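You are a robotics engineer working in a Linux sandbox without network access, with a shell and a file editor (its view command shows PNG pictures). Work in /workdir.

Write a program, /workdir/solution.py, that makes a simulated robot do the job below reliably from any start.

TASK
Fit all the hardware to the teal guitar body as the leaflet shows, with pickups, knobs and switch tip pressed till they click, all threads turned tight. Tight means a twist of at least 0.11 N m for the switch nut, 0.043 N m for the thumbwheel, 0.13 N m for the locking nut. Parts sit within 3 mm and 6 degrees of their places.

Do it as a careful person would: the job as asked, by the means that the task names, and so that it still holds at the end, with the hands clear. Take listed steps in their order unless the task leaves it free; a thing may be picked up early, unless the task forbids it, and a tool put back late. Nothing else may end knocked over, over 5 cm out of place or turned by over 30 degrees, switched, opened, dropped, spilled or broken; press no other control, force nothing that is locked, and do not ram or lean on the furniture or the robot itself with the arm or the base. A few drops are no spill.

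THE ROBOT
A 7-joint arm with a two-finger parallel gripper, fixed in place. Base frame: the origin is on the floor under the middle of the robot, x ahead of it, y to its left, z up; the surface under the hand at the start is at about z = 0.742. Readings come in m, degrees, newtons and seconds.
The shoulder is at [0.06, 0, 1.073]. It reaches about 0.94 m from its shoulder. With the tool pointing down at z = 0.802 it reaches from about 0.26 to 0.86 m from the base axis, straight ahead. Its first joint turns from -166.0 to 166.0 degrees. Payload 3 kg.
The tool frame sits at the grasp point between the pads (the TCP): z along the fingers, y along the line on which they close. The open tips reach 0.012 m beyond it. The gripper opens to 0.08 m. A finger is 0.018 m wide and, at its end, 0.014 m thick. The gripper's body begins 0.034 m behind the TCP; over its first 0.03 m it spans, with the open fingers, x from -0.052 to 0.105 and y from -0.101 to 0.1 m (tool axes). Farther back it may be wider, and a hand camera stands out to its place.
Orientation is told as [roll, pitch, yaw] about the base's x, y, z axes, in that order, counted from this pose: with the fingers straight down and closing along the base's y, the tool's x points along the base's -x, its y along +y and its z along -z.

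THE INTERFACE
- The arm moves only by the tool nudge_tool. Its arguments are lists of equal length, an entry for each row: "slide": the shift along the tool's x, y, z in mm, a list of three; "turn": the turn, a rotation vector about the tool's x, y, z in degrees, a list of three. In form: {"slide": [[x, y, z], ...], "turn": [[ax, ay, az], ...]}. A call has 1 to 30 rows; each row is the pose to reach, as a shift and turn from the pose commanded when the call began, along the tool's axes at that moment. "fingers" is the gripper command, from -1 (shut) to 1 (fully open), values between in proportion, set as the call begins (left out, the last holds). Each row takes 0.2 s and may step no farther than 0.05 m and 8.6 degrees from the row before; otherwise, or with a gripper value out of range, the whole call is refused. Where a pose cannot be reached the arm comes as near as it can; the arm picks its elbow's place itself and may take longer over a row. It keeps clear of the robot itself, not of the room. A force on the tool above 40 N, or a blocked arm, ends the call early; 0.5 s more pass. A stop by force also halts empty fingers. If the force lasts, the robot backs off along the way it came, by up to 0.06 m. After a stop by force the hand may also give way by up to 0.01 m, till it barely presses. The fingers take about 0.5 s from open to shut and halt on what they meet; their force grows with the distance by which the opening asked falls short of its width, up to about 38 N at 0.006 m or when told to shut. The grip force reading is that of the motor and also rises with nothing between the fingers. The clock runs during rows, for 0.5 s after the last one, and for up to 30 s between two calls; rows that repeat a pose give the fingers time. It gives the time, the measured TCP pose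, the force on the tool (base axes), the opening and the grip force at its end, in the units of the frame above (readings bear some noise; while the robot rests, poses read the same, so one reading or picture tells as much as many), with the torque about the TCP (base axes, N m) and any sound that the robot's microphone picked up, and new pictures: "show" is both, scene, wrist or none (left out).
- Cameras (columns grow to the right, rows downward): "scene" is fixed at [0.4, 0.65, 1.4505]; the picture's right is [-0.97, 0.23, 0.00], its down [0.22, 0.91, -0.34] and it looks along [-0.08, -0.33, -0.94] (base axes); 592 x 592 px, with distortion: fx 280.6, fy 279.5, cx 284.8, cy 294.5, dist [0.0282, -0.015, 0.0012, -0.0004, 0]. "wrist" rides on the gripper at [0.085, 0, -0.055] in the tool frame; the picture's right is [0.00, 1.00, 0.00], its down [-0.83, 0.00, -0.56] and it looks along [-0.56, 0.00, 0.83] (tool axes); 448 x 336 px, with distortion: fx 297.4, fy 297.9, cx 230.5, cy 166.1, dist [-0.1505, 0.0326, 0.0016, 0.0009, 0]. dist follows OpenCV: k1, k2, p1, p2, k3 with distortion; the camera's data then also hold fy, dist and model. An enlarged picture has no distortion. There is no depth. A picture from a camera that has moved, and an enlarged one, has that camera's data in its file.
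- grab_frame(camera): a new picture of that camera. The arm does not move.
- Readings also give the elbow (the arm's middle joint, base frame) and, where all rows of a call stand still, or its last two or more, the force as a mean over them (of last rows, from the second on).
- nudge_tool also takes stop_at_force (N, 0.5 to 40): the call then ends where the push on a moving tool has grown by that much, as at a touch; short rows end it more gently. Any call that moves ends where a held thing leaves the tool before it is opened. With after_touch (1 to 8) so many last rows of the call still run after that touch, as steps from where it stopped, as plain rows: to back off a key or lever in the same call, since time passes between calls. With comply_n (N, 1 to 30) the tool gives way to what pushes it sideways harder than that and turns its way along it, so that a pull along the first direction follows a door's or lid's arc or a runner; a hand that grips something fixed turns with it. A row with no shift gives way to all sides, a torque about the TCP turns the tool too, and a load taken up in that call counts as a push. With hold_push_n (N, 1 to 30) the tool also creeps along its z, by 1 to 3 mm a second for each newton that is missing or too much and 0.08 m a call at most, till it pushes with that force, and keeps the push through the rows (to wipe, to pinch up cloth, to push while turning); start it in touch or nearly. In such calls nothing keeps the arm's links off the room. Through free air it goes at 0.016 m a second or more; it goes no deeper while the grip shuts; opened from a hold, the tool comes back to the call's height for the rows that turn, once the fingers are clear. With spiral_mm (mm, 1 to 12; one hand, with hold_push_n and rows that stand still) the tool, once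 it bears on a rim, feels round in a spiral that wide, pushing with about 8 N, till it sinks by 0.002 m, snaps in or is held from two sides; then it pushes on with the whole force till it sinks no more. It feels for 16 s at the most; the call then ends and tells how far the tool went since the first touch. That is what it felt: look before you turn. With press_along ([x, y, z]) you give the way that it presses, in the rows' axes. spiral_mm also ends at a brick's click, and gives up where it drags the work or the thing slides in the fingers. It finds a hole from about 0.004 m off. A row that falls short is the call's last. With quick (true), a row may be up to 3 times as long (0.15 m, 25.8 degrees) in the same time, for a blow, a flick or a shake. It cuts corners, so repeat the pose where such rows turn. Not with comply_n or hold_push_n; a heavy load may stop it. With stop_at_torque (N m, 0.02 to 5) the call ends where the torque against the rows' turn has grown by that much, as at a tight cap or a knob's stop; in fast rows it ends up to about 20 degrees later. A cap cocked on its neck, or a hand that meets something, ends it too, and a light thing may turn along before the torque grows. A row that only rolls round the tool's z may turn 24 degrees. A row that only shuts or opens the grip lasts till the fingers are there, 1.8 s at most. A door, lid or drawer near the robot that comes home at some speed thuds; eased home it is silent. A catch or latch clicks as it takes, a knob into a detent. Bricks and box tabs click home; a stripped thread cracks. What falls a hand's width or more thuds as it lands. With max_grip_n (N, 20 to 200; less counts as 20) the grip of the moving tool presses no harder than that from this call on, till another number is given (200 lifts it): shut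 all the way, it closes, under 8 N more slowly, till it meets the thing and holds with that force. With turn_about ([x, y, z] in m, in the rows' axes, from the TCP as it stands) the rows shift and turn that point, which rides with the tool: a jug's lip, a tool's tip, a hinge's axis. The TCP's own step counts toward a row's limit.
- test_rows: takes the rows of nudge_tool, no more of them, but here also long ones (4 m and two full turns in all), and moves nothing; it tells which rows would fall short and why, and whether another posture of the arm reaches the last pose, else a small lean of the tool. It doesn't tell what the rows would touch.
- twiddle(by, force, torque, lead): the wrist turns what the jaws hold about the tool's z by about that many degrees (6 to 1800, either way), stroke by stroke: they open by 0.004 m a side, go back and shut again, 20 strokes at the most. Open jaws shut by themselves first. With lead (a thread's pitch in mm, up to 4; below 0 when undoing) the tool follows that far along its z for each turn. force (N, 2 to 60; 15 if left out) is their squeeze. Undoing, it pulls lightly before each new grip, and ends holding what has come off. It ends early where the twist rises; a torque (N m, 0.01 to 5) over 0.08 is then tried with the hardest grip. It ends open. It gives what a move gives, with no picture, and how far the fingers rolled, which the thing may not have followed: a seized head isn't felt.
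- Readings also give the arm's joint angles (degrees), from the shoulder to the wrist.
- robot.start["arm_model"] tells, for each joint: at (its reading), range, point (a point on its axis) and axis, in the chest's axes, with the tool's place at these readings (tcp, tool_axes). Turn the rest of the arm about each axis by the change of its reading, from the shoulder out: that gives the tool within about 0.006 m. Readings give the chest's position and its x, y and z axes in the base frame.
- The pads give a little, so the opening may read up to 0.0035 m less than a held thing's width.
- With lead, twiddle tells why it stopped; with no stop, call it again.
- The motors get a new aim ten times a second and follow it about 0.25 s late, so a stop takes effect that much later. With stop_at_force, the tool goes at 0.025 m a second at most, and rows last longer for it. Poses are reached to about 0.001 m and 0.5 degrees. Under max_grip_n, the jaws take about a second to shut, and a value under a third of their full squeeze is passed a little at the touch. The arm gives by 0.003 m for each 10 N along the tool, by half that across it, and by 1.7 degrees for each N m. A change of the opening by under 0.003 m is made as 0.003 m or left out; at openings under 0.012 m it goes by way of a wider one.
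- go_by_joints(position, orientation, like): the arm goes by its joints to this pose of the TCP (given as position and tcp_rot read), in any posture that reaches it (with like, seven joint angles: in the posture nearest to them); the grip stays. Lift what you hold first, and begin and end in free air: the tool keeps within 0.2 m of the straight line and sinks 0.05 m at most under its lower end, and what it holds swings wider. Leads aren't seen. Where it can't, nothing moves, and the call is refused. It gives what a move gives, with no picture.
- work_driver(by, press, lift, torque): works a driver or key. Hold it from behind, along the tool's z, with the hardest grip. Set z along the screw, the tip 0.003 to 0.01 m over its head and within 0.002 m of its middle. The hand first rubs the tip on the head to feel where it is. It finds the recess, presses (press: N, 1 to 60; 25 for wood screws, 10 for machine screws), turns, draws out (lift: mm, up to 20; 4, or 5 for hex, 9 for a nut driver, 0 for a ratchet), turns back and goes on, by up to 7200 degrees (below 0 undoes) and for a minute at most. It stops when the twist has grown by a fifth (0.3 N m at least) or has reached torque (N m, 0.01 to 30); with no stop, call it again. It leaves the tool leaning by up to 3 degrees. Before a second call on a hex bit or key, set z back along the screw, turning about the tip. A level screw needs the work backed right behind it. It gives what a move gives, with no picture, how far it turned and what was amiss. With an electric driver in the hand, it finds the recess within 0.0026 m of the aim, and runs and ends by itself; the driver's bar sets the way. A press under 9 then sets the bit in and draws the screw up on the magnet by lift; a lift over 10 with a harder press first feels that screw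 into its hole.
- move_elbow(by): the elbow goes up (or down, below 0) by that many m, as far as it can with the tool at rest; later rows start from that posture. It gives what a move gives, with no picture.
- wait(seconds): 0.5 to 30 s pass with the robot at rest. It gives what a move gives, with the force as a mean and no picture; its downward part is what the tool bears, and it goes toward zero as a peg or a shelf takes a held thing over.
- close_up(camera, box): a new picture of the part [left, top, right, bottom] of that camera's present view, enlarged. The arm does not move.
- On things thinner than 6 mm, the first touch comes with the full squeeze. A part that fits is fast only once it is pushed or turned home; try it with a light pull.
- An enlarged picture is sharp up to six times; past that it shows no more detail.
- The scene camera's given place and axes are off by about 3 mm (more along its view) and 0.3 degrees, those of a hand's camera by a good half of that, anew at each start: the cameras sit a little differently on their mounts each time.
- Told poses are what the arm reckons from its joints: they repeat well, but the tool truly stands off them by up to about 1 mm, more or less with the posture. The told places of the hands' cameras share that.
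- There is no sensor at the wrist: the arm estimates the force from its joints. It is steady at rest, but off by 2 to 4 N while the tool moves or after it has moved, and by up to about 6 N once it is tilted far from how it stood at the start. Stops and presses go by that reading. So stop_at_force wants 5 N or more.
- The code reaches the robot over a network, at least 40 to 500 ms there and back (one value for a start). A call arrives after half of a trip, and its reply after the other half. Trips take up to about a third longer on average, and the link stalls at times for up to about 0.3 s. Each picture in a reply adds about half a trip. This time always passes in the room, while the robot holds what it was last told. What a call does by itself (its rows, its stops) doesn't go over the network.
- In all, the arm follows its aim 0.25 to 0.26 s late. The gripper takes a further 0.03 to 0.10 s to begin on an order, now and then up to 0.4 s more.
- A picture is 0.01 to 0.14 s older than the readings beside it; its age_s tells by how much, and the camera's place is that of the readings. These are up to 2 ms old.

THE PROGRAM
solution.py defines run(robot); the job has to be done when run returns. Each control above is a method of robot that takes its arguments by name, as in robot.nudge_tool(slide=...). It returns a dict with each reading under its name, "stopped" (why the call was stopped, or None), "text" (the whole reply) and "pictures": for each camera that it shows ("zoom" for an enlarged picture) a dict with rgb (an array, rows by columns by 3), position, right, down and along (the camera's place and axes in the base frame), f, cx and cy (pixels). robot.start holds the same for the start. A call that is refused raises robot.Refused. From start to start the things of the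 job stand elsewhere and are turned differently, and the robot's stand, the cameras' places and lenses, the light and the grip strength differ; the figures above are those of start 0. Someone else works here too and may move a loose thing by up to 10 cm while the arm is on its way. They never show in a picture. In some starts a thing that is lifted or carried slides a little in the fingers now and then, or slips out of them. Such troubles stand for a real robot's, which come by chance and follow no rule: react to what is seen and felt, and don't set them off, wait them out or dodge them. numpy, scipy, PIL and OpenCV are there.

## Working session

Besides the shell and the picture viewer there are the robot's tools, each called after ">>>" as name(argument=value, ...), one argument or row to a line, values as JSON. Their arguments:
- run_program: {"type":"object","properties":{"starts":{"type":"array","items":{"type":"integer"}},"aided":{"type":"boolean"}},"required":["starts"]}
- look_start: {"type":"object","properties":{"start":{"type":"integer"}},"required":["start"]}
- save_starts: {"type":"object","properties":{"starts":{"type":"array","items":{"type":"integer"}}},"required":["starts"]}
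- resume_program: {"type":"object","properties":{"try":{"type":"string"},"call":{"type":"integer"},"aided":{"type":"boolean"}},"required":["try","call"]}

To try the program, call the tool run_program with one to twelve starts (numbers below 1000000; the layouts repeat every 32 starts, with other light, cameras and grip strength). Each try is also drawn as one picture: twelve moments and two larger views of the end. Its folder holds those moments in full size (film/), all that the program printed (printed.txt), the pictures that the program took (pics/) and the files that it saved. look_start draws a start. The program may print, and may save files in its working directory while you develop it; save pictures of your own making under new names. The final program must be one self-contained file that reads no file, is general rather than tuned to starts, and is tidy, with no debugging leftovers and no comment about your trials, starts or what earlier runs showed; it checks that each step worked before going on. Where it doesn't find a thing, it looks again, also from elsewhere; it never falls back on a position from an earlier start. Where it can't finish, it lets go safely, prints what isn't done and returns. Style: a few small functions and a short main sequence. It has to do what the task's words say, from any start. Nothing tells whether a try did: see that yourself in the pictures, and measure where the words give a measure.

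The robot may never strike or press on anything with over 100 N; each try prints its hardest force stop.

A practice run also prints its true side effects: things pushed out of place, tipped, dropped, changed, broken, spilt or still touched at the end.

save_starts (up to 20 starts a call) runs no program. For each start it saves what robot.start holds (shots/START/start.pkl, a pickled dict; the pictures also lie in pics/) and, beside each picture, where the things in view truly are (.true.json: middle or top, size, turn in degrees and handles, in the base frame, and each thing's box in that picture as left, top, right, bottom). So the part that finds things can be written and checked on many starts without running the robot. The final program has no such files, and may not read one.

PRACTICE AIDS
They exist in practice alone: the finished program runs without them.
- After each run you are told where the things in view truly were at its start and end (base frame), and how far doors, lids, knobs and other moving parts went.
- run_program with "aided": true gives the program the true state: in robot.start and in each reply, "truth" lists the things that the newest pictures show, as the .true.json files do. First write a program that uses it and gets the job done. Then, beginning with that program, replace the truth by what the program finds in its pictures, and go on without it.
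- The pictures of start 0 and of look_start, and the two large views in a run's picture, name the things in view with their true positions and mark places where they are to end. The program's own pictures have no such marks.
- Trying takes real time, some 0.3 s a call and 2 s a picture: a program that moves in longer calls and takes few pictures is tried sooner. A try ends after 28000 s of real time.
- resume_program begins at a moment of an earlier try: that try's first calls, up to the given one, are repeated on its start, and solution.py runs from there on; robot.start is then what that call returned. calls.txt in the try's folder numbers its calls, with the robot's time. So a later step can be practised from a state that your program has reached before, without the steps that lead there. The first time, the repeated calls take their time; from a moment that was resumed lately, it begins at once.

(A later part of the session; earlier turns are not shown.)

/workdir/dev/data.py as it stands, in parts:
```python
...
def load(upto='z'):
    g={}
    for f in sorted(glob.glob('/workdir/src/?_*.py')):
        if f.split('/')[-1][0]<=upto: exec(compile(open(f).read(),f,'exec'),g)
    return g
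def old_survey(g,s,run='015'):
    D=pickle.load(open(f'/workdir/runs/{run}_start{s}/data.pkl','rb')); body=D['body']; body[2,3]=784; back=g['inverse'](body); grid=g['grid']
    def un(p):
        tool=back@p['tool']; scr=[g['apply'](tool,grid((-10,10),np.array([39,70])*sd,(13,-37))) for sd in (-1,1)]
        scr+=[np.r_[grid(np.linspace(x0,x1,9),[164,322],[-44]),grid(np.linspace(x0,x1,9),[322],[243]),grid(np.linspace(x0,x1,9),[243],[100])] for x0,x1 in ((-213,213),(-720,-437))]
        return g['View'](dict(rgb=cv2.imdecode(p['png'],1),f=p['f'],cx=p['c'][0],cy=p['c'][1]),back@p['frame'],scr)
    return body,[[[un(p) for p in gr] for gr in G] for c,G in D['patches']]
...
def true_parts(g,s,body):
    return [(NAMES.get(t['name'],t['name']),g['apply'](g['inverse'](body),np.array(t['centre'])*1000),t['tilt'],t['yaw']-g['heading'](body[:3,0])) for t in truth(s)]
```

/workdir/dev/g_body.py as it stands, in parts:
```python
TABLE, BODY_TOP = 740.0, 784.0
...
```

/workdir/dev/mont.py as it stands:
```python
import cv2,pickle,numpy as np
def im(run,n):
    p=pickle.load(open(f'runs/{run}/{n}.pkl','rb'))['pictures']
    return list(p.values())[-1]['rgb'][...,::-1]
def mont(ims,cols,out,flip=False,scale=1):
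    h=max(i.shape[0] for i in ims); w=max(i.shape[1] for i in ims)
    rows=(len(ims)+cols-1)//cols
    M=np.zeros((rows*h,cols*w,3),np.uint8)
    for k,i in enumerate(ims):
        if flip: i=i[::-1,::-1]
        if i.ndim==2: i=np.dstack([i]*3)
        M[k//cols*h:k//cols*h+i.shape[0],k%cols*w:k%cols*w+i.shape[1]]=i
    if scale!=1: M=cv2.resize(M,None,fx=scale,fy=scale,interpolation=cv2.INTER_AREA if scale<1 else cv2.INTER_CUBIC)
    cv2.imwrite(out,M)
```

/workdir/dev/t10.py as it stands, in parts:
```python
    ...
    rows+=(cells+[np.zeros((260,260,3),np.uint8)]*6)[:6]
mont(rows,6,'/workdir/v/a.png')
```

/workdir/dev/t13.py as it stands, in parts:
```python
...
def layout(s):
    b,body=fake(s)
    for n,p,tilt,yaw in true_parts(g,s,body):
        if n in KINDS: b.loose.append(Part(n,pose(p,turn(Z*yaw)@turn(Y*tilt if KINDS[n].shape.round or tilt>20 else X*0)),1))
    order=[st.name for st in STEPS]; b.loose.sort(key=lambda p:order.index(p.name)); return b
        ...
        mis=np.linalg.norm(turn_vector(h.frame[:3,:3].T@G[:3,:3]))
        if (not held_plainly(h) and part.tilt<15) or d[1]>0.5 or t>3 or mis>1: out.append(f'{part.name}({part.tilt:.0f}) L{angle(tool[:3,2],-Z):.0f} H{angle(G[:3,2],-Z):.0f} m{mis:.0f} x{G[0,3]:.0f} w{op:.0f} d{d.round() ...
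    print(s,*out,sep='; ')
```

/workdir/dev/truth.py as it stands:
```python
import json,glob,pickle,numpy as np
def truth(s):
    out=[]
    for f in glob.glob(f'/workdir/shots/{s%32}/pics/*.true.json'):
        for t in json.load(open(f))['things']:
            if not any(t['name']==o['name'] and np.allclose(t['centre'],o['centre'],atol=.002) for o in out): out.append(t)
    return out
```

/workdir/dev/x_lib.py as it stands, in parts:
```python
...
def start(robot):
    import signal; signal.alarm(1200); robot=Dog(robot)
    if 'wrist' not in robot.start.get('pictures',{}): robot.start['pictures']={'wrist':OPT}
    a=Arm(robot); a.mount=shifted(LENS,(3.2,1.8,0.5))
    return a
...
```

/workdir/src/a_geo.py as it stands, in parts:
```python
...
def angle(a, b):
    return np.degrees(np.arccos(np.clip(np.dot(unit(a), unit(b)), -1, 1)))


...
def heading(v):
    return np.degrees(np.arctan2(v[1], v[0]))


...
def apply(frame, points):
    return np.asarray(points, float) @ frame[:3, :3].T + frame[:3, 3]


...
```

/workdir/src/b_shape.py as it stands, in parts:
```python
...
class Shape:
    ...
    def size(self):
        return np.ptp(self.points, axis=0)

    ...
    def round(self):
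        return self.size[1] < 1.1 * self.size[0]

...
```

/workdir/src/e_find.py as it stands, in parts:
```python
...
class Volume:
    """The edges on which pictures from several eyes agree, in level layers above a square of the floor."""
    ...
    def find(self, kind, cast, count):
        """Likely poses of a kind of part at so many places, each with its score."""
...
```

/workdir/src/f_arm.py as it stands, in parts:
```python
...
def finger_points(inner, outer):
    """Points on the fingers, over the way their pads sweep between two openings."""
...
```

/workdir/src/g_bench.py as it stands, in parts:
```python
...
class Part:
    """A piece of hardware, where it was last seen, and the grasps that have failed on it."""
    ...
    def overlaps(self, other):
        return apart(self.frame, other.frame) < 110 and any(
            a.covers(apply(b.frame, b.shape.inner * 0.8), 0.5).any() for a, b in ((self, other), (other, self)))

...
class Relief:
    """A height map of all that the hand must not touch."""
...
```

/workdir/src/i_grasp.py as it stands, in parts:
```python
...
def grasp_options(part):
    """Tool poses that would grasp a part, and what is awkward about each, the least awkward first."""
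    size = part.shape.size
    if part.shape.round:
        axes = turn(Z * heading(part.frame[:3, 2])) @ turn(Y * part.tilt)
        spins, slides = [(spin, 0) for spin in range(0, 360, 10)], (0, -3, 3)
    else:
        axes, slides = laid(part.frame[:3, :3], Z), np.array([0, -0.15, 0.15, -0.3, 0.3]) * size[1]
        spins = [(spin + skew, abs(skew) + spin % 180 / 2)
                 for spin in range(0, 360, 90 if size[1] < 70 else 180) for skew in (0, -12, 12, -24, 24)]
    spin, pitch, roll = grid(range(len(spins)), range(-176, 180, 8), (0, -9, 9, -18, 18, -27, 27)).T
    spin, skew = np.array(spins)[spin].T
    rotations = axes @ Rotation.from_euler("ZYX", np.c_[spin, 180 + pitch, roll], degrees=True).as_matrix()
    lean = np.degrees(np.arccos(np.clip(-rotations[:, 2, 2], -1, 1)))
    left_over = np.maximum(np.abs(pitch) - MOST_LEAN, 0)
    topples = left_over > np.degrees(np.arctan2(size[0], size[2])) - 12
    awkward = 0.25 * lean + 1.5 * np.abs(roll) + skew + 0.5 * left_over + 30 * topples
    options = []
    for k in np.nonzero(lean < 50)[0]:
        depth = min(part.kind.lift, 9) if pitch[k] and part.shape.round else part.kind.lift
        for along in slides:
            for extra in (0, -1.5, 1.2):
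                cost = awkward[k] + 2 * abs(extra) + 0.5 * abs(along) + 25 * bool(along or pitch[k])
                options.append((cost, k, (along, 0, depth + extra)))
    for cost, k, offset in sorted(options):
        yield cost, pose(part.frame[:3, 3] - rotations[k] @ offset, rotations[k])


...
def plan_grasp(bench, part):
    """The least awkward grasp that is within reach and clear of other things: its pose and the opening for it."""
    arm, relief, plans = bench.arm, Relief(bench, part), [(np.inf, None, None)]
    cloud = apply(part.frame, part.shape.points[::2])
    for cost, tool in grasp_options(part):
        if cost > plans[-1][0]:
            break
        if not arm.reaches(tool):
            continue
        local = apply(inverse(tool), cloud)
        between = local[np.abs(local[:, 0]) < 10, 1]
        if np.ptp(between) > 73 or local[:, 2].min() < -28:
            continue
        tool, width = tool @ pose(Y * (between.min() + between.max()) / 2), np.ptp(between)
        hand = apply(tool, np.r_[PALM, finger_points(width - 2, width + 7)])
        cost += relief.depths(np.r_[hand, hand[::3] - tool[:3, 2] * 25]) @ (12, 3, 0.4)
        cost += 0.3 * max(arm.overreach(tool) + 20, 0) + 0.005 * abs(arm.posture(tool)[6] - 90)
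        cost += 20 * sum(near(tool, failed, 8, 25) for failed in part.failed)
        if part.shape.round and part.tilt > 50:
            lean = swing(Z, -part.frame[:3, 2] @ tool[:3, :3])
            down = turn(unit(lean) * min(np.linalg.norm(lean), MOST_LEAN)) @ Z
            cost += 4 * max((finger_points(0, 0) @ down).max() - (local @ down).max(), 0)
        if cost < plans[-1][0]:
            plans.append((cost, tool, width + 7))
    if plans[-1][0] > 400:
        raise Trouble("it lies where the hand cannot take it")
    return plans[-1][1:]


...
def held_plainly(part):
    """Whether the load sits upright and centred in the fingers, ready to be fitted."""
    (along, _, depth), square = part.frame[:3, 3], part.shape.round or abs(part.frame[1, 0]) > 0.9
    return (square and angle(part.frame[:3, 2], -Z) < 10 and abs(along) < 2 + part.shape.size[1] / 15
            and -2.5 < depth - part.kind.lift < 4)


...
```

```bash
cd /workdir; sed -i 's/        if np.ptp(between) > 73 or local/        if len(between) < len(cloud) \/ 10 or np.ptp(between) > 73 or local/' src/i_grasp.py
cd dev; (timeout 550 python3 t13.py $(seq 0 15) > /tmp/p1.txt 2>&1 &  timeout 550 python3 t13.py $(seq 16 31) > /tmp/p2.txt 2>&1; wait); cat /tmp/p1.txt /tmp/p2.txt
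```

```text
0; tailpiece(0) L0 H0 m12 x-15 w74 d[0. 0.] 0s; bridge(0) L0 H0 m12 x13 w65 d[0. 0.] 0s; bridge pickup(0) L0 H0 m12 x-26 w57 d[0. 0.] 0s; neck pickup(0) L8 H8 m0 x-0 w75 d[0. 0.] 0s; large ring(0) L0 H0 m12 x30 w76 d[0. 0.] 0s; small ring(0) L0 H0 m12 x-25 w79 d[0. 0.] 0s
1; tailpiece(0) L0 H0 m12 x-15 w74 d[0. 0.] 0s; locking nut(0) L32 H32 m0 x-0 w25 d[0. 0.] 2s; bridge(90) L0 H90 m24 x0 w76 d[0. 0.] 0s; bridge pickup(0) L0 H0 m12 x-26 w57 d[0. 0.] 0s; neck pickup(0) L32 H32 m12 x-0 w78 d[0. 0.] 0s; large ring(0) L0 H0 m12 x30 w75 d[0. 0.] 0s; small ring(0) L0 H0 m12 x-25 w79 d[0. 0.] 0s
2; spacer(0) L24 H24 m0 x3 w22 d[0. 5.] 6s; tailpiece(0) L0 H0 m12 x-15 w74 d[0. 0.] 0s; bridge(0) L0 H0 m12 x-13 w65 d[0. 0.] 0s; bridge pickup(0) L8 H8 m12 x-25 w65 d[0. 0.] 0s; neck pickup(0) L0 H0 m12 x0 w78 d[0. 0.] 0s; large ring(0) L0 H0 m12 x30 w76 d[0. 0.] 0s; small ring(0) L0 H0 m12 x-25 w79 d[0. 0.] 0s
3; tailpiece(25) L5 H24 m12 x-15 w74 d[0. 0.] 0s; locking nut FAIL; bridge(0) L0 H0 m12 x13 w65 d[0. 0.] 0s; bridge pickup(0) L0 H0 m12 x-26 w57 d[0. 0.] 0s; neck pickup(0) L48 H48 m0 x10 w75 d[0. 0.] 0s; large ring(0) L0 H0 m12 x30 w75 d[0. 0.] 0s; small ring(0) L0 H0 m12 x-25 w79 d[0. 0.] 0s
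4; spacer(0) L8 H8 m0 x-3 w22 d[0. 0.] 0s; tailpiece(0) L0 H0 m12 x15 w74 d[0. 0.] 0s; bridge(0) L0 H0 m12 x-13 w65 d[0. 0.] 0s; bridge pickup(0) L0 H0 m12 x-25 w57 d[0. 0.] 0s; neck pickup(0) L48 H48 m0 x0 w75 d[0. 0.] 0s; large ring(0) L0 H0 m12 x30 w76 d[0. 0.] 0s; small ring(0) L0 H0 m12 x-25 w79 d[0. 0.] 0s
5; spacer(0) L16 H16 m0 x-3 w22 d[0. 0.] 0s; tailpiece(0) L0 H0 m12 x-15 w74 d[0. 0.] 0s; bridge(0) L0 H0 m12 x-13 w65 d[0. 0.] 0s; bridge pickup(0) L9 H9 m15 x26 w61 d[0. 0.] 0s; neck pickup(0) L8 H8 m0 x0 w75 d[0. 0.] 0s; large ring(0) L0 H0 m12 x30 w76 d[0. 0.] 0s; small ring(0) L0 H0 m12 x-25 w79 d[0. 0.] 0s; switch tip(90) L28 H64 m0 x-3 w17 d[3. 3.] 1s
6; tailpiece(0) L0 H0 m12 x-15 w74 d[0. 0.] 0s; bridge(0) L0 H0 m12 x-13 w65 d[0. 0.] 0s; bridge pickup(0) L0 H0 m12 x-26 w57 d[0. 0.] 0s; neck pickup(0) L0 H0 m12 x0 w78 d[0. 0.] 0s; large ring(0) L0 H0 m12 x30 w76 d[0. 0.] 0s; small ring(0) L0 H0 m12 x-25 w79 d[0. 0.] 0s
7; tailpiece(0) L0 H0 m12 x-15 w74 d[0. 0.] 0s; bridge(0) L0 H0 m12 x-13 w65 d[0. 0.] 0s; bridge pickup(0) L0 H0 m12 x-26 w57 d[0. 0.] 0s; neck pickup(0) L30 H30 m18 x20 w76 d[0. 0.] 1s; large ring(0) L0 H0 m12 x30 w76 d[0. 0.] 0s; small ring(0) L0 H0 m12 x-25 w79 d[0. 0.] 0s; switch tip(90) L15 H80 m2 x-3 w18 d[2. 2.] 3s
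8; spacer(0) L9 H9 m9 x0 w23 d[1. 1.] 1s; tailpiece(0) L0 H0 m12 x-15 w74 d[0. 0.] 0s; bridge(0) L33 H33 m10 x-13 w70 d[2. 2.] 1s; bridge pickup(0) L0 H0 m12 x-25 w57 d[0. 0.] 0s; neck pickup(0) L18 H18 m18 x-10 w80 d[0. 0.] 0s; large ring(0) L0 H0 m12 x30 w76 d[0. 0.] 0s; small ring(0) L0 H0 m12 x-25 w79 d[0. 0.] 0s
9; tailpiece(0) L0 H0 m12 x-15 w74 d[0. 0.] 0s; bridge(0) L0 H0 m12 x-13 w65 d[0. 0.] 0s; bridge pickup(0) L0 H0 m12 x-26 w57 d[0. 0.] 0s; neck pickup(0) L0 H0 m12 x0 w78 d[0. 0.] 0s; large ring(0) L0 H0 m12 x30 w75 d[0. 0.] 0s; small ring(0) L0 H0 m12 x-25 w79 d[0. 0.] 0s
10; tailpiece(0) L0 H0 m12 x-15 w74 d[0. 0.] 0s; bridge(0) L0 H0 m12 x-13 w65 d[0. 0.] 0s; bridge pickup(0) L12 H12 m14 x26 w67 d[0. 0.] 0s; neck pickup(0) L0 H0 m12 x0 w78 d[0. 0.] 0s; large ring(0) L0 H0 m12 x30 w76 d[0. 0.] 0s; small ring(0) L0 H0 m12 x-25 w79 d[0. 0.] 0s; switch tip(90) L32 H64 m4 x0 w18 d[0. 0.] 1s
11; tailpiece(0) L8 H8 m12 x-15 w74 d[0. 0.] 0s; bridge(0) L0 H0 m12 x13 w65 d[0. 0.] 0s; bridge pickup(0) L0 H0 m12 x-25 w57 d[0. 0.] 0s; neck pickup(0) L0 H0 m12 x0 w78 d[0. 0.] 0s; large ring(0) L0 H0 m12 x30 w76 d[0. 0.] 0s; small ring(0) L0 H0 m12 x-25 w79 d[0. 0.] 0s
12; tailpiece(0) L0 H0 m12 x-15 w74 d[0. 0.] 0s; bridge(90) L0 H90 m24 x-0 w75 d[0. 0.] 0s; bridge pickup(0) L28 H28 m31 x-26 w59 d[0. 0.] 1s; neck pickup(0) L0 H0 m12 x0 w78 d[0. 0.] 0s; large ring(0) L0 H0 m12 x30 w76 d[0. 0.] 0s; small ring(0) L0 H0 m12 x-25 w79 d[0. 0.] 0s
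13; tailpiece(0) L0 H0 m12 x-15 w74 d[0. 0.] 0s; locking nut(0) L24 H24 m0 x0 w25 d[0. 0.] 1s; bridge(0) L0 H0 m12 x-13 w65 d[0. 0.] 0s; bridge pickup(0) L0 H0 m12 x26 w57 d[0. 0.] 0s; neck pickup(0) L32 H32 m0 x-0 w75 d[0. 0.] 0s; large ring(0) L0 H0 m12 x30 w76 d[0. 0.] 0s; small ring(0) L0 H0 m12 x-25 w79 d[0. 0.] 0s
14; tailpiece(24) L5 H24 m12 x15 w74 d[0. 0.] 0s; bridge(0) L0 H0 m12 x13 w65 d[0. 0.] 0s; bridge pickup(0) L16 H16 m12 x-26 w72 d[0. 0.] 0s; neck pickup(0) L0 H0 m12 x0 w78 d[0. 0.] 0s; large ring(0) L0 H0 m12 x30 w76 d[0. 0.] 0s; small ring(0) L0 H0 m12 x-25 w79 d[0. 0.] 0s
15; tailpiece(0) L0 H0 m12 x-15 w74 d[0. 0.] 0s; locking nut(0) L24 H24 m0 x-0 w25 d[0. 0.] 1s; locking nut(0) L9 H9 m9 x0 w27 d[0. 0.] 0s; bridge(0) L0 H0 m12 x-13 w65 d[0. 0.] 0s; bridge pickup(0) L0 H0 m12 x-26 w57 d[0. 0.] 0s; neck pickup(0) L12 H12 m9 x-0 w79 d[0. 0.] 0s; large ring(0) L0 H0 m12 x30 w76 d[0. 0.] 0s; small ring(0) L0 H0 m12 x-25 w79 d[0. 0.] 0s
16; spacer(0) L24 H24 m0 x3 w22 d[0. 0.] 1s; tailpiece(0) L0 H0 m12 x15 w74 d[0. 0.] 0s; bridge(0) L0 H0 m12 x-13 w65 d[0. 0.] 0s; bridge pickup(0) L24 H24 m12 x-25 w77 d[0. 0.] 0s; neck pickup(0) L18 H18 m18 x10 w80 d[0. 0.] 0s; large ring(0) L0 H0 m12 x30 w76 d[0. 0.] 0s; small ring(0) L0 H0 m12 x-25 w79 d[0. 0.] 0s; volume knob(0) L16 H16 m0 x-0 w32 d[0. 0.] 0s
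17; tailpiece(24) L5 H24 m12 x-15 w74 d[0. 0.] 0s; locking nut(0) L16 H16 m0 x-0 w25 d[0. 0.] 0s; bridge(0) L0 H0 m12 x-13 w65 d[0. 0.] 0s; bridge pickup(0) L0 H0 m12 x-26 w57 d[0. 0.] 0s; neck pickup(0) L49 H49 m31 x0 w79 d[0. 0.] 2s; large ring(0) L0 H0 m12 x30 w76 d[0. 0.] 0s; small ring(0) L0 H0 m12 x-25 w79 d[0. 0.] 0s
18; tailpiece(0) L0 H0 m12 x-15 w74 d[0. 0.] 0s; locking nut(0) L30 H30 m16 x3 w28 d[4. 4.] 8s; bridge(0) L0 H0 m12 x-13 w65 d[0. 0.] 0s; bridge pickup(0) L0 H0 m12 x26 w57 d[0. 0.] 0s; neck pickup(0) L32 H32 m24 x-20 w69 d[0. 0.] 1s; large ring(0) L0 H0 m12 x30 w76 d[0. 0.] 0s; small ring(0) L0 H0 m12 x-25 w79 d[0. 0.] 0s
19; spacer(0) L24 H24 m0 x-0 w22 d[0. 0.] 1s; tailpiece(0) L0 H0 m12 x-15 w74 d[0. 0.] 0s; bridge(0) L0 H0 m12 x13 w65 d[0. 0.] 0s; bridge pickup(0) L24 H24 m12 x-26 w77 d[0. 0.] 1s; neck pickup(0) L0 H0 m12 x0 w78 d[0. 0.] 0s; large ring(0) L0 H0 m12 x30 w76 d[0. 0.] 0s; small ring(0) L0 H0 m12 x-25 w79 d[0. 0.] 0s
20; tailpiece(0) L0 H0 m12 x-15 w74 d[0. 0.] 0s; bridge(0) L0 H0 m12 x-13 w65 d[0. 0.] 0s; bridge pickup(0) L0 H0 m12 x-26 w57 d[0. 0.] 0s; neck pickup(0) L40 H40 m24 x-0 w78 d[0. 0.] 1s; large ring(0) L0 H0 m12 x30 w76 d[0. 0.] 0s; small ring(0) L0 H0 m12 x-25 w79 d[0. 0.] 0s
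21; spacer(0) L32 H32 m0 x3 w22 d[0. 0.] 1s; tailpiece(0) L0 H0 m12 x-15 w74 d[0. 0.] 0s; bridge(0) L8 H8 m12 x13 w69 d[0. 0.] 0s; bridge pickup(0) L26 H26 m12 x-26 w78 d[2. 2.] 1s; neck pickup(0) L0 H0 m12 x0 w78 d[0. 0.] 0s; large ring(0) L0 H0 m12 x30 w76 d[0. 0.] 0s; small ring(0) L0 H0 m12 x-25 w79 d[0. 0.] 0s; switch tip(90) L39 H53 m18 x-3 w22 d[0. 0.] 2s
22; tailpiece(0) L0 H0 m12 x-15 w74 d[0. 0.] 0s; bridge(0) L0 H0 m24 x26 w25 d[0. 0.] 0s; bridge pickup(0) L16 H16 m12 x-26 w72 d[0. 0.] 0s; neck pickup(0) L49 H49 m31 x20 w52 d[7. 9.] 3s; large ring(0) L0 H0 m12 x30 w76 d[0. 0.] 0s; small ring(0) L0 H0 m12 x-25 w79 d[0. 0.] 0s
23; tailpiece(0) L0 H0 m12 x-15 w74 d[0. 0.] 0s; bridge(0) L8 H8 m24 x-13 w59 d[0. 0.] 0s; bridge pickup(0) L0 H0 m12 x-25 w57 d[0. 0.] 0s; neck pickup(0) L32 H32 m24 x-10 w52 d[0. 0.] 3s; large ring(0) L0 H0 m12 x30 w75 d[0. 0.] 0s; small ring(0) L0 H0 m12 x-25 w79 d[0. 0.] 0s
24; tailpiece(0) L0 H0 m12 x-15 w74 d[0. 0.] 0s; bridge(0) L0 H0 m12 x-13 w65 d[0. 0.] 0s; bridge pickup(0) L0 H0 m12 x-26 w57 d[0. 0.] 0s; neck pickup(0) L16 H16 m0 x0 w75 d[0. 0.] 0s; large ring(0) L0 H0 m12 x30 w76 d[0. 0.] 0s; small ring(0) L0 H0 m12 x-25 w79 d[0. 0.] 0s
25; tailpiece(0) L0 H0 m12 x-15 w74 d[0. 0.] 0s; locking nut(0) L16 H16 m0 x0 w25 d[0. 0.] 0s; bridge(0) L26 H26 m29 x13 w57 d[0. 0.] 1s; bridge pickup(0) L9 H9 m15 x-26 w61 d[0. 0.] 0s; neck pickup(0) L0 H0 m12 x0 w78 d[0. 0.] 0s; large ring(0) L0 H0 m12 x30 w76 d[0. 0.] 0s; small ring(0) L0 H0 m12 x-25 w79 d[0. 0.] 0s
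26; spacer(0) L24 H24 m0 x3 w22 d[0. 0.] 1s; tailpiece(0) L0 H0 m12 x-15 w74 d[0. 0.] 0s; bridge(0) L18 H18 m13 x-13 w70 d[4. 4.] 2s; bridge pickup(0) L0 H0 m12 x-26 w57 d[0. 0.] 0s; neck pickup(0) L33 H33 m9 x-0 w79 d[0. 0.] 0s; large ring(0) L0 H0 m12 x30 w76 d[0. 0.] 0s; small ring(0) L0 H0 m12 x-25 w79 d[0. 0.] 0s
27; spacer FAIL; tailpiece(0) L0 H0 m12 x-15 w74 d[0. 0.] 0s; bridge(0) L0 H0 m12 x-13 w65 d[0. 0.] 0s; bridge pickup(0) L0 H0 m12 x-26 w57 d[0. 0.] 0s; neck pickup(0) L20 H20 m18 x-20 w79 d[0. 0.] 1s; large ring(0) L0 H0 m12 x30 w76 d[0. 0.] 0s; small ring(0) L0 H0 m12 x-25 w79 d[0. 0.] 0s
28; tailpiece(0) L0 H0 m12 x-15 w74 d[0. 0.] 0s; bridge(0) L0 H0 m12 x-13 w65 d[0. 0.] 0s; bridge pickup(0) L0 H0 m12 x-26 w57 d[0. 0.] 0s; neck pickup(0) L0 H0 m12 x0 w78 d[0. 0.] 0s; large ring(0) L0 H0 m12 x30 w76 d[0. 0.] 0s; small ring(0) L0 H0 m12 x-25 w79 d[0. 0.] 0s
29; tailpiece(0) L0 H0 m12 x-15 w74 d[0. 0.] 0s; bridge(0) L0 H0 m12 x13 w65 d[0. 0.] 0s; bridge pickup(0) L16 H16 m12 x-26 w72 d[0. 0.] 0s; neck pickup(0) L0 H0 m12 x0 w78 d[0. 0.] 0s; large ring(0) L0 H0 m12 x30 w76 d[0. 0.] 0s; small ring(0) L0 H0 m12 x-25 w79 d[0. 0.] 0s
30; tailpiece(0) L0 H0 m12 x-15 w74 d[0. 0.] 0s; bridge(90) L0 H90 m24 x0 w76 d[0. 0.] 0s; bridge pickup(0) L8 H8 m12 x-25 w65 d[0. 0.] 0s; neck pickup(0) L9 H9 m15 x20 w66 d[0. 0.] 1s; large ring(0) L0 H0 m12 x30 w76 d[0. 0.] 0s; small ring(0) L0 H0 m12 x-25 w79 d[0. 0.] 0s
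31; tailpiece(0) L0 H0 m12 x-15 w74 d[0. 0.] 0s; bridge(0) L0 H0 m12 x-13 w65 d[0. 0.] 0s; bridge pickup(0) L0 H0 m12 x-26 w57 d[0. 0.] 0s; neck pickup(0) L0 H0 m12 x0 w78 d[0. 0.] 0s; large ring(0) L0 H0 m12 x30 w76 d[0. 0.] 0s; small ring(0) L0 H0 m12 x-25 w79 d[0. 0.] 0s; volume knob(31) L25 H9 m9 x-0 w34 d[0. 0.] 0s
```

```bash
cd /workdir; python3 - <<'E'
p='src/i_grasp.py'; s=open(p).read()
s=s.replace('''        spins = [(spin + skew, abs(skew) + spin % 180 / 2)
                 for spin in range(0, 360, 90 if size[1] < 70 else 180) for skew in (0, -12, 12, -24, 24)]''','''        spins = [(90 + spin + skew, abs(skew) + spin % 180 / 2)
                 for spin in range(0, 360, 90 if size[1] < 70 else 180) for skew in (0, -12, 12, -24, 24)]''')
open(p,'w').write(s)
p='dev/t13.py'; s=open(p).read()
s=s.replace("if (not held_plainly(h) and part.tilt<15) or d[1]>0.5 or t>3 or mis>1:","if d[1]>0.5 or t>3 or mis>13 or angle(tool[:3,2],-Z)>35 or (not held_plainly(h) and 'ring' in part.name):").replace("    print(s,*out,sep='; ')","    if out: print(s,*out,sep='; ')")
open(p,'w').write(s)
E
cd dev; (timeout 550 python3 t13.py $(seq 0 15) > /tmp/p1.txt 2>&1 &  timeout 550 python3 t13.py $(seq 16 31) > /tmp/p2.txt 2>&1; wait); cat /tmp/p1.txt /tmp/p2.txt | cut -c1-260
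```

```text
1; small ring(0) L0 H0 m0 x0 w51 d[0. 1.] 0s
2; spacer(0) L24 H24 m0 x3 w22 d[0. 5.] 6s
3; tailpiece(25) L7 H18 m18 x0 w27 d[0. 0.] 0s; locking nut FAIL; neck pickup(0) L40 H40 m0 x10 w37 d[0. 0.] 0s
5; bridge pickup(0) L48 H48 m0 x-13 w42 d[0. 0.] 0s; switch tip(90) L28 H64 m0 x-3 w17 d[3. 3.] 1s
7; neck pickup(0) L40 H40 m0 x10 w37 d[0. 0.] 0s; switch tip(90) L15 H80 m2 x-3 w18 d[2. 2.] 3s
8; spacer(0) L9 H9 m9 x0 w23 d[1. 1.] 1s; small ring(0) L0 H0 m0 x0 w51 d[0. 2.] 0s; switch tip(90) L50 H40 m0 x-3 w17 d[0. 0.] 0s
11; switch tip(90) L35 H56 m0 x0 w17 d[0. 0.] 0s
12; tailpiece(0) L24 H24 m18 x31 w28 d[0. 0.] 2s; bridge pickup(0) L48 H48 m0 x-13 w42 d[0. 0.] 0s; switch tip(90) L42 H48 m0 x0 w17 d[0. 0.] 0s
13; bridge pickup(0) L48 H48 m0 x13 w42 d[0. 0.] 0s; neck pickup(0) L48 H48 m24 x0 w59 d[0. 0.] 1s
14; bridge pickup(0) L36 H36 m27 x26 w54 d[0. 0.] 1s
15; small ring(0) L0 H0 m0 x0 w51 d[0. 2.] 0s; switch tip(90) L50 H40 m0 x-3 w17 d[0. 0.] 0s
16; neck pickup(0) L48 H48 m0 x10 w37 d[0. 0.] 0s; switch tip(90) L50 H40 m0 x-3 w17 d[0. 0.] 0s
17; tailpiece(24) L6 H18 m18 x-0 w27 d[0. 0.] 0s; bridge pickup(0) L48 H48 m0 x13 w42 d[0. 0.] 0s; neck pickup(0) L47 H47 m36 x20 w54 d[1. 1.] 2s
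18; locking nut(0) L30 H30 m16 x3 w28 d[4. 4.] 9s; neck pickup(0) L30 H30 m25 x20 w50 d[0. 0.] 1s; small ring(0) L0 H0 m0 x0 w51 d[0. 2.] 0s
19; bridge pickup(0) L30 H30 m25 x26 w55 d[0. 0.] 1s; small ring(0) L0 H0 m0 x0 w51 d[0. 2.] 0s; switch tip(90) L43 H48 m0 x-0 w17 d[0. 0.] 0s
20; bridge pickup(0) L48 H48 m0 x13 w42 d[0. 0.] 0s; neck pickup(0) L12 H12 m16 x-20 w45 d[0. 0.] 1s
21; bridge pickup FAIL; small ring(0) L0 H0 m0 x0 w51 d[0. 2.] 0s; switch tip(90) L39 H53 m18 x-3 w22 d[0. 0.] 2s
22; bridge(0) L9 H9 m15 x-0 w25 d[1. 1.] 0s; neck pickup(0) L49 H49 m31 x20 w52 d[7. 9.] 3s; small ring(0) L0 H0 m0 x0 w51 d[0. 2.] 0s
23; bridge(0) L32 H32 m24 x0 w33 d[0. 0.] 1s; bridge pickup(0) L48 H48 m0 x13 w42 d[0. 0.] 0s; neck pickup(0) L32 H32 m24 x-10 w52 d[0. 0.] 2s; volume knob(85) L38 H48 m0 x-0 w32 d[0. 0.] 0s
24; bridge pickup(0) L48 H48 m0 x13 w42 d[0. 0.] 0s; neck pickup(0) L20 H20 m18 x20 w44 d[0. 0.] 1s
25; bridge(0) L36 H36 m18 x26 w25 d[0. 0.] 2s; bridge pickup(0) L36 H36 m18 x-25 w51 d[0. 0.] 1s; small ring(0) L0 H0 m0 x0 w51 d[0. 2.] 0s; switch tip(90) L42 H48 m0 x0 w17 d[0. 0.] 0s
26; neck pickup(0) L48 H48 m0 x10 w37 d[0. 0.] 0s; small ring(0) L0 H0 m0 x0 w51 d[0. 2.] 0s
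27; spacer FAIL; locking nut(130) L42 H88 m0 x-0 w25 d[0. 0.] 0s; bridge(0) L0 H0 m24 x0 w30 d[0. 0.] 0s; neck pickup(0) L40 H40 m0 x10 w37 d[0. 0.] 0s; small ring(0) L0 H0 m0 x0 w51 d[0. 2.] 0s
28; small ring(0) L0 H0 m0 x0 w51 d[0. 2.] 0s
29; bridge pickup(0) L24 H24 m24 x26 w55 d[0. 0.] 1s; switch tip(90) L50 H40 m0 x-3 w17 d[0. 0.] 0s
30; bridge pickup(0) L12 H12 m16 x-26 w51 d[0. 0.] 1s; tone knob(37) L37 H0 m0 x-0 w32 d[0. 0.] 0s
31; tailpiece(0) L26 H26 m18 x15 w32 d[0. 0.] 1s
```

```bash
cd /workdir/dev; cat > t15.py <<'E'
from t13 import *
def draw(s,name,k=0):
    b=layout(s); order=[st.name for st in STEPS]
    b.loose=[p for p in b.loose if order.index(p.name)>=order.index(name)]
    part=max([p for p in b.loose if p.name==name],key=lambda p:p.frame[1,3])
    H=Relief(b).maps[0]; I=cv2.cvtColor(np.uint8(np.clip((H.T+60)*2,0,255)),cv2.COLOR_GRAY2BGR)
    px=lambda q: tuple(int(v) for v in ((np.array(q)[:2]-MAP_CORNER)/MAP_CELL))
    sh=b.arm.shoulder; r=np.hypot(*(part.frame[:2,3]-sh[:2]))
    for R in (750,800): cv2.circle(I,px(sh),R//2,(0,160,0),1)
    try:
        tool,op=plan_grasp(b,part)
        for q in apply(tool,np.r_[PALM,finger_points(op-9,op)]): cv2.circle(I,px(q),0,(0,0,255),-1)
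    except Trouble: pass
    c=px(part.frame[:3,3]); I=I[::-1]; cy=I.shape[0]-1-c[1]; I=cv2.copyMakeBorder(I,100,100,100,100,0)[cy+100-60:cy+100+100,c[0]+100-80:c[0]+100+80]
    print(s,name,part.frame[:3,3].round(),'yaw',round(heading(part.frame[:3,1])),'r',round(r),'az',round(heading(part.frame[:3,3]-sh)))
    return cv2.putText(cv2.resize(I,None,fx=2,fy=2,interpolation=cv2.INTER_NEAREST),f'{s} {name}',(4,310),0,.5,(0,255,255),1)
L=[(2,'spacer'),(3,'locking nut'),(18,'locking nut'),(27,'spacer'),(21,'bridge pickup'),(22,'neck pickup'),(17,'neck pickup'),(14,'bridge pickup'),(5,'switch tip'),(7,'switch tip'),(5,'bridge pickup'),(25,'bridge')]
mont([draw(*a) for a in L],4,'/workdir/v/a.png')
E
timeout 500 python3 t15.py
```

```text
2 spacer [347.  40. -31.] yaw 35 r 663 az 59
3 locking nut [262. 266. -37.] yaw 171 r 808 az 79
18 locking nut [304. 278. -37.] yaw 103 r 770 az 79
27 spacer [247. 256. -39.] yaw 108 r 806 az 76
21 bridge pickup [-285.  224.  -31.] yaw -3 r 877 az 117
22 neck pickup [-281.  241.  -31.] yaw 116 r 880 az 119
17 neck pickup [-356.  264.  -31.] yaw 173 r 844 az 119
14 bridge pickup [-329.  225.  -31.] yaw 30 r 866 az 120
5 switch tip [-250.  203.  -39.] yaw -99 r 743 az 114
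7 switch tip [-277.  186.  -39.] yaw 101 r 830 az 113
5 bridge pickup [-302.  228.  -31.] yaw -105 r 788 az 117
25 bridge [304. 215. -38.] yaw 68 r 827 az 57
```

View /workdir/v/a.png

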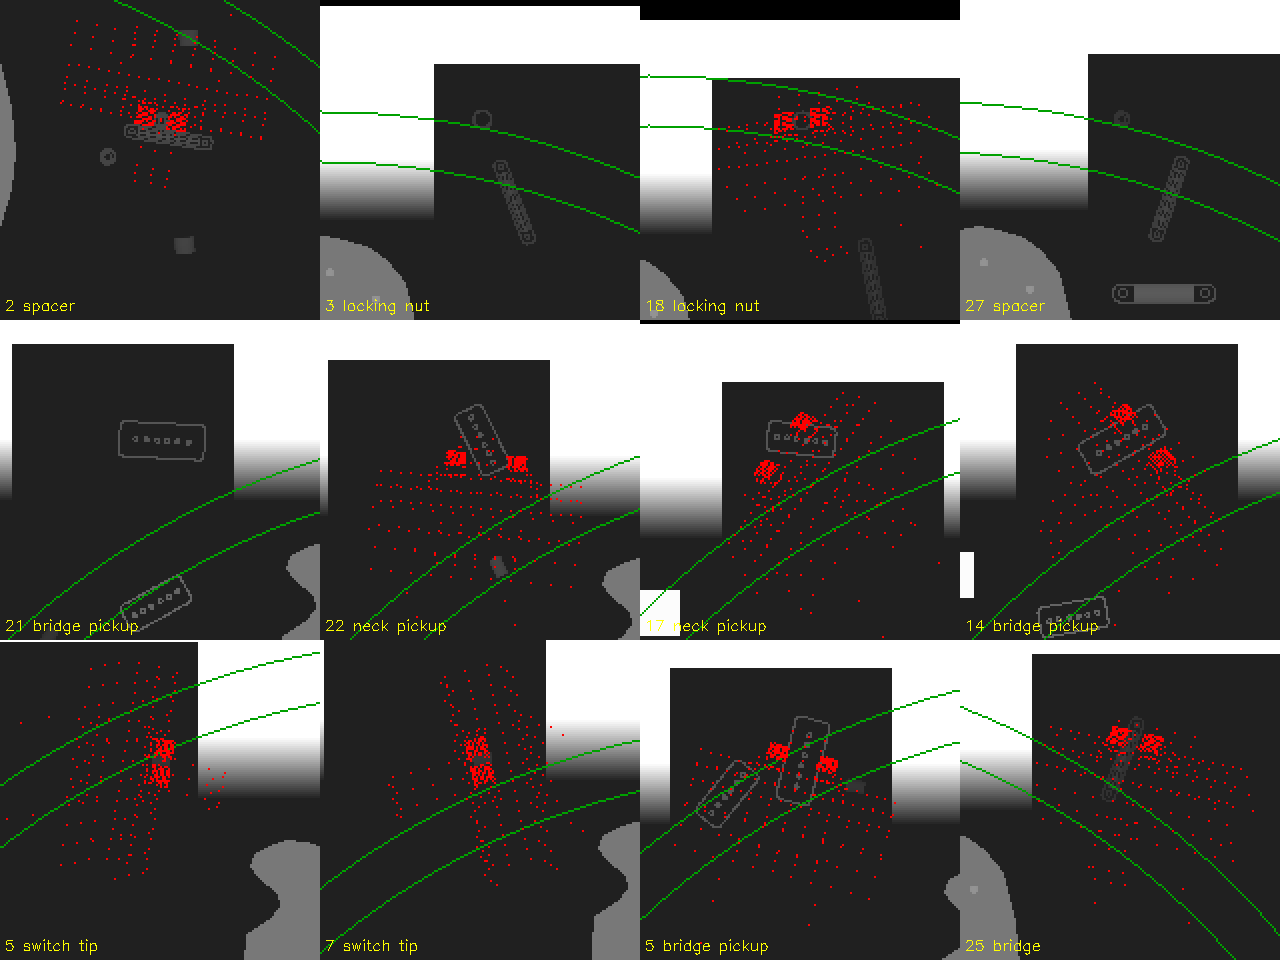

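```bash
cd /workdir/dev; cat > t12.py <<'E'
import time
from data import *
g=load('g'); globals().update(g)
for s in map(int,sys.argv[1:]):
    body,P=old_survey(g,s); T=true_parts(g,s,body); fits=[]; t=time.process_time(); tv=0
    for c,G in zip(PATCHES,P):
        t1=time.process_time(); V=Volume(G,c,160,TABLE); tv+=time.process_time()-t1
        for n,k in KINDS.items(): fits+=[Part(n,f,sc) for sc,f in V.find(k,np.zeros(3),3)]
    acc=[]
    for p in sorted(fits,key=lambda x:-x.score):
        if p.score>.15 and not any(p.overlaps(o) for o in acc): acc.append(p)
    print('start',s,f'{time.process_time()-t:.0f}s {tv:.0f}s')
    for n in KINDS:
        out=[]
        for a in [a for a in acc if a.name==n][:3]:
            f=a.frame
            tag=''.join(f'*{np.linalg.norm(p-f[:3,3]):.0f},{a.tilt:.0f}/{tl}' if m==n else '!'+m for m,p,tl,y in T if np.linalg.norm((p-f[:3,3])[:2])<9)
            out.append(f'{a.score:.2f}{tag}')
        miss=[p.round() for m,p,tl,y in T if m==n and not any(a.name==n and np.linalg.norm((p-a.frame[:3,3])[:2])<9 for a in acc)]
        print(' ',n[:8],*out,'MISS' if miss else '',*miss,end=';')
    print()
E
timeout 500 python3 t12.py 32 25
```

```text
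Traceback (most recent call last):
  File "/workdir/dev/t12.py", line 5, in <module>
    body,P=old_survey(g,s); T=true_parts(g,s,body); fits=[]; t=time.process_time(); tv=0
           ~~~~~~~~~~^^^^^
  File "/workdir/dev/data.py", line 12, in old_survey
    D=pickle.load(open(f'/workdir/runs/{run}_start{s}/data.pkl','rb')); body=D['body']; body[2,3]=784; back=g['inverse'](body); grid=g['grid']
                  ~~~~^^^^^^^^^^^^^^^^^^^^^^^^^^^^^^^^^^^^^^^^^^^^^^^
FileNotFoundError: [Errno 2] No such file or directory: '/workdir/runs/015_start32/data.pkl'
```

```bash
cd /workdir; python3 - <<'E'
import pickle
st=pickle.load(open('shots/3/start.pkl','rb')); print(st.keys()); print({k:(v if k!='rgb' else v.shape) for k,v in st['pictures']['wrist'].items()})
E
cat shots/3/pics/000_scene.true.json | head -c 900; echo; grep -h -i -m3 "snap\|click" runs/01[0-4]*/printed.txt runs/01[0-4]*/log*.txt 2>/dev/null | cut -c1-250 | head -5; grep -h "heard" dev/*.py | head -5 | cut -c1-250
```

```text
dict_keys(['stopped', 'text', 'time_s', 'position', 'tcp_rot', 'ft_force', 'wrist_torque', 'grip_width', 'gripper_force', 'joint angles', 'elbow', 'chest position', 'chest axes', 'pictures', 'arm_model'])
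{'position': array([0.4268, 0.2031, 1.124 ]), 'right': array([ 9.0e-04,  1.0e+00, -1.5e-03]), 'down': array([8.273e-01, 1.000e-04, 5.617e-01]), 'along': array([ 0.5617, -0.0018, -0.8273]), 'f': 297.4, 'cx': 230.5, 'cy': 166.1, 'fy': 297.9, 'dist': array([-0.1505,  0.0326,  0.0016,  0.0009,  0.    ]), 'model': 'radial', 'age_s': 0.056, 'rgb': (336, 448, 3)}
{"time_s": 0.0, "things": [{"name": "small pickup ring", "centre": [0.063, 0.6, 0.757], "size": [0.044, 0.084, 0.005], "yaw": 40.0, "tilt": 0, "foot_top_z": [0.755, 0.76], "box": [249, 352, 263, 362]}, {"name": "large pickup ring", "centre": [0.116, 0.644, 0.757], "size": [0.049, 0.101, 0.005], "yaw": 40.0, "tilt": 0, "foot_top_z": [0.755, 0.76], "box": [260, 347, 277, 359]}, {"name": "bridge", "centre": [0.697, 0.366, 0.751], "size": [0.013, 0.088, 0.013], "yaw": 156.0, "tilt": 6, "foot_top_z": [0.74, 0.762], "box": [398, 394, 406, 407]}, {"name": "tailpiece", "centre": [0.575, 0.265, 0.759], "size": [0.018, 0.102, 0.015], "yaw": 135.0, "tilt": 25, "foot_top_z": [0.748, 0.769], "box": [362, 405, 383, 421]}, {"name": "spacer", "centre": [0.526, 0.204, 0.753], "size": [0.015, 0.015, 0.01], "yaw": -78.0, "tilt": 0, "foot_top_z": [0.748, 0.758], "box": [358, 422, 363, 427]}, {"name": "space
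press 25 centre -2.52  F [-1.3 -2.2 -2.8] tq [0.06, 0.18, 0.06] w 34.3 30.9 t 64.4 stopped in row 8: the force on the tool changed by as much a {'heard': 'snap'}
        self.robot, self.mount, self.heard = robot, LENS, []
        if reply.get("heard"):
            self.heard.append(reply["heard"])
        def tell(t): print(' ',t,round((a.tool@G)[2,3]-P[2,3],2),a.heard,(a.stopped or '')[:40])
```

```bash
cd /workdir/dev; ls ../runs/015*/data.pkl | tr '\n' ' '; timeout 500 python3 t12.py 21 25
```

```text
../runs/015_start1/data.pkl ../runs/015_start12/data.pkl ../runs/015_start14/data.pkl ../runs/015_start2/data.pkl ../runs/015_start21/data.pkl ../runs/015_start25/data.pkl ../runs/015_start27/data.pkl ../runs/015_start28/data.pkl ../runs/015_start30/data.pkl ../runs/015_start5/data.pkl ../runs/015_start7/data.pkl start 21 23s 2s
  thumbwhe 0.58*1,2/0 0.57*0,1/0 ;  spacer 0.59*0,0/0 0.42*2,4/0 0.19 ;  tailpiec 0.45*1,5/0 0.28 ;  locking  0.59*0,2/0 MISS [ 370. -103.  -37.];  bridge 0.36*1,3/0 0.19 ;  bridge p 0.73*3,0/0 0.24 ;  neck pic 0.52*1,1/0 0.29 0.21 ;  large ri 0.69*1,0/0 ;  small ri 0.68*1,0/0 0.43!large ring 0.22 ;  washer 0.77*2,1/0 0.17 ;  switch n 0.62*1,1/0 ;  switch t 0.46*2,93/90 ;  volume k 0.58*1,3/0 0.47 ;  tone kno 0.66 0.64 0.20!thumbwheel ;
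start 25 24s 2s
  thumbwhe 0.59*4,3/0 0.58*3,1/0 ;  spacer 0.61*3,2/0 0.58*3,2/0 0.25 ;  tailpiec 0.54*2,5/0 ;  locking  0.52*2,4/0 0.49*2,3/0 ;  bridge 0.43*2,3/0 ;  bridge p 0.69*3,1/0 ;  neck pic 0.57*2,0/0 0.21 0.18 ;  large ri 0.75*2,0/0 0.28 ;  small ri 0.71*2,1/0 0.48!large ring 0.36 ;  washer 0.75*2,1/0 0.29 0.26 ;  switch n 0.59*3,2/0 ;  switch t 0.50*3,92/90 ;  volume k 0.51 0.34*3,0/0 ;  tone kno 0.66 0.65 ;
```

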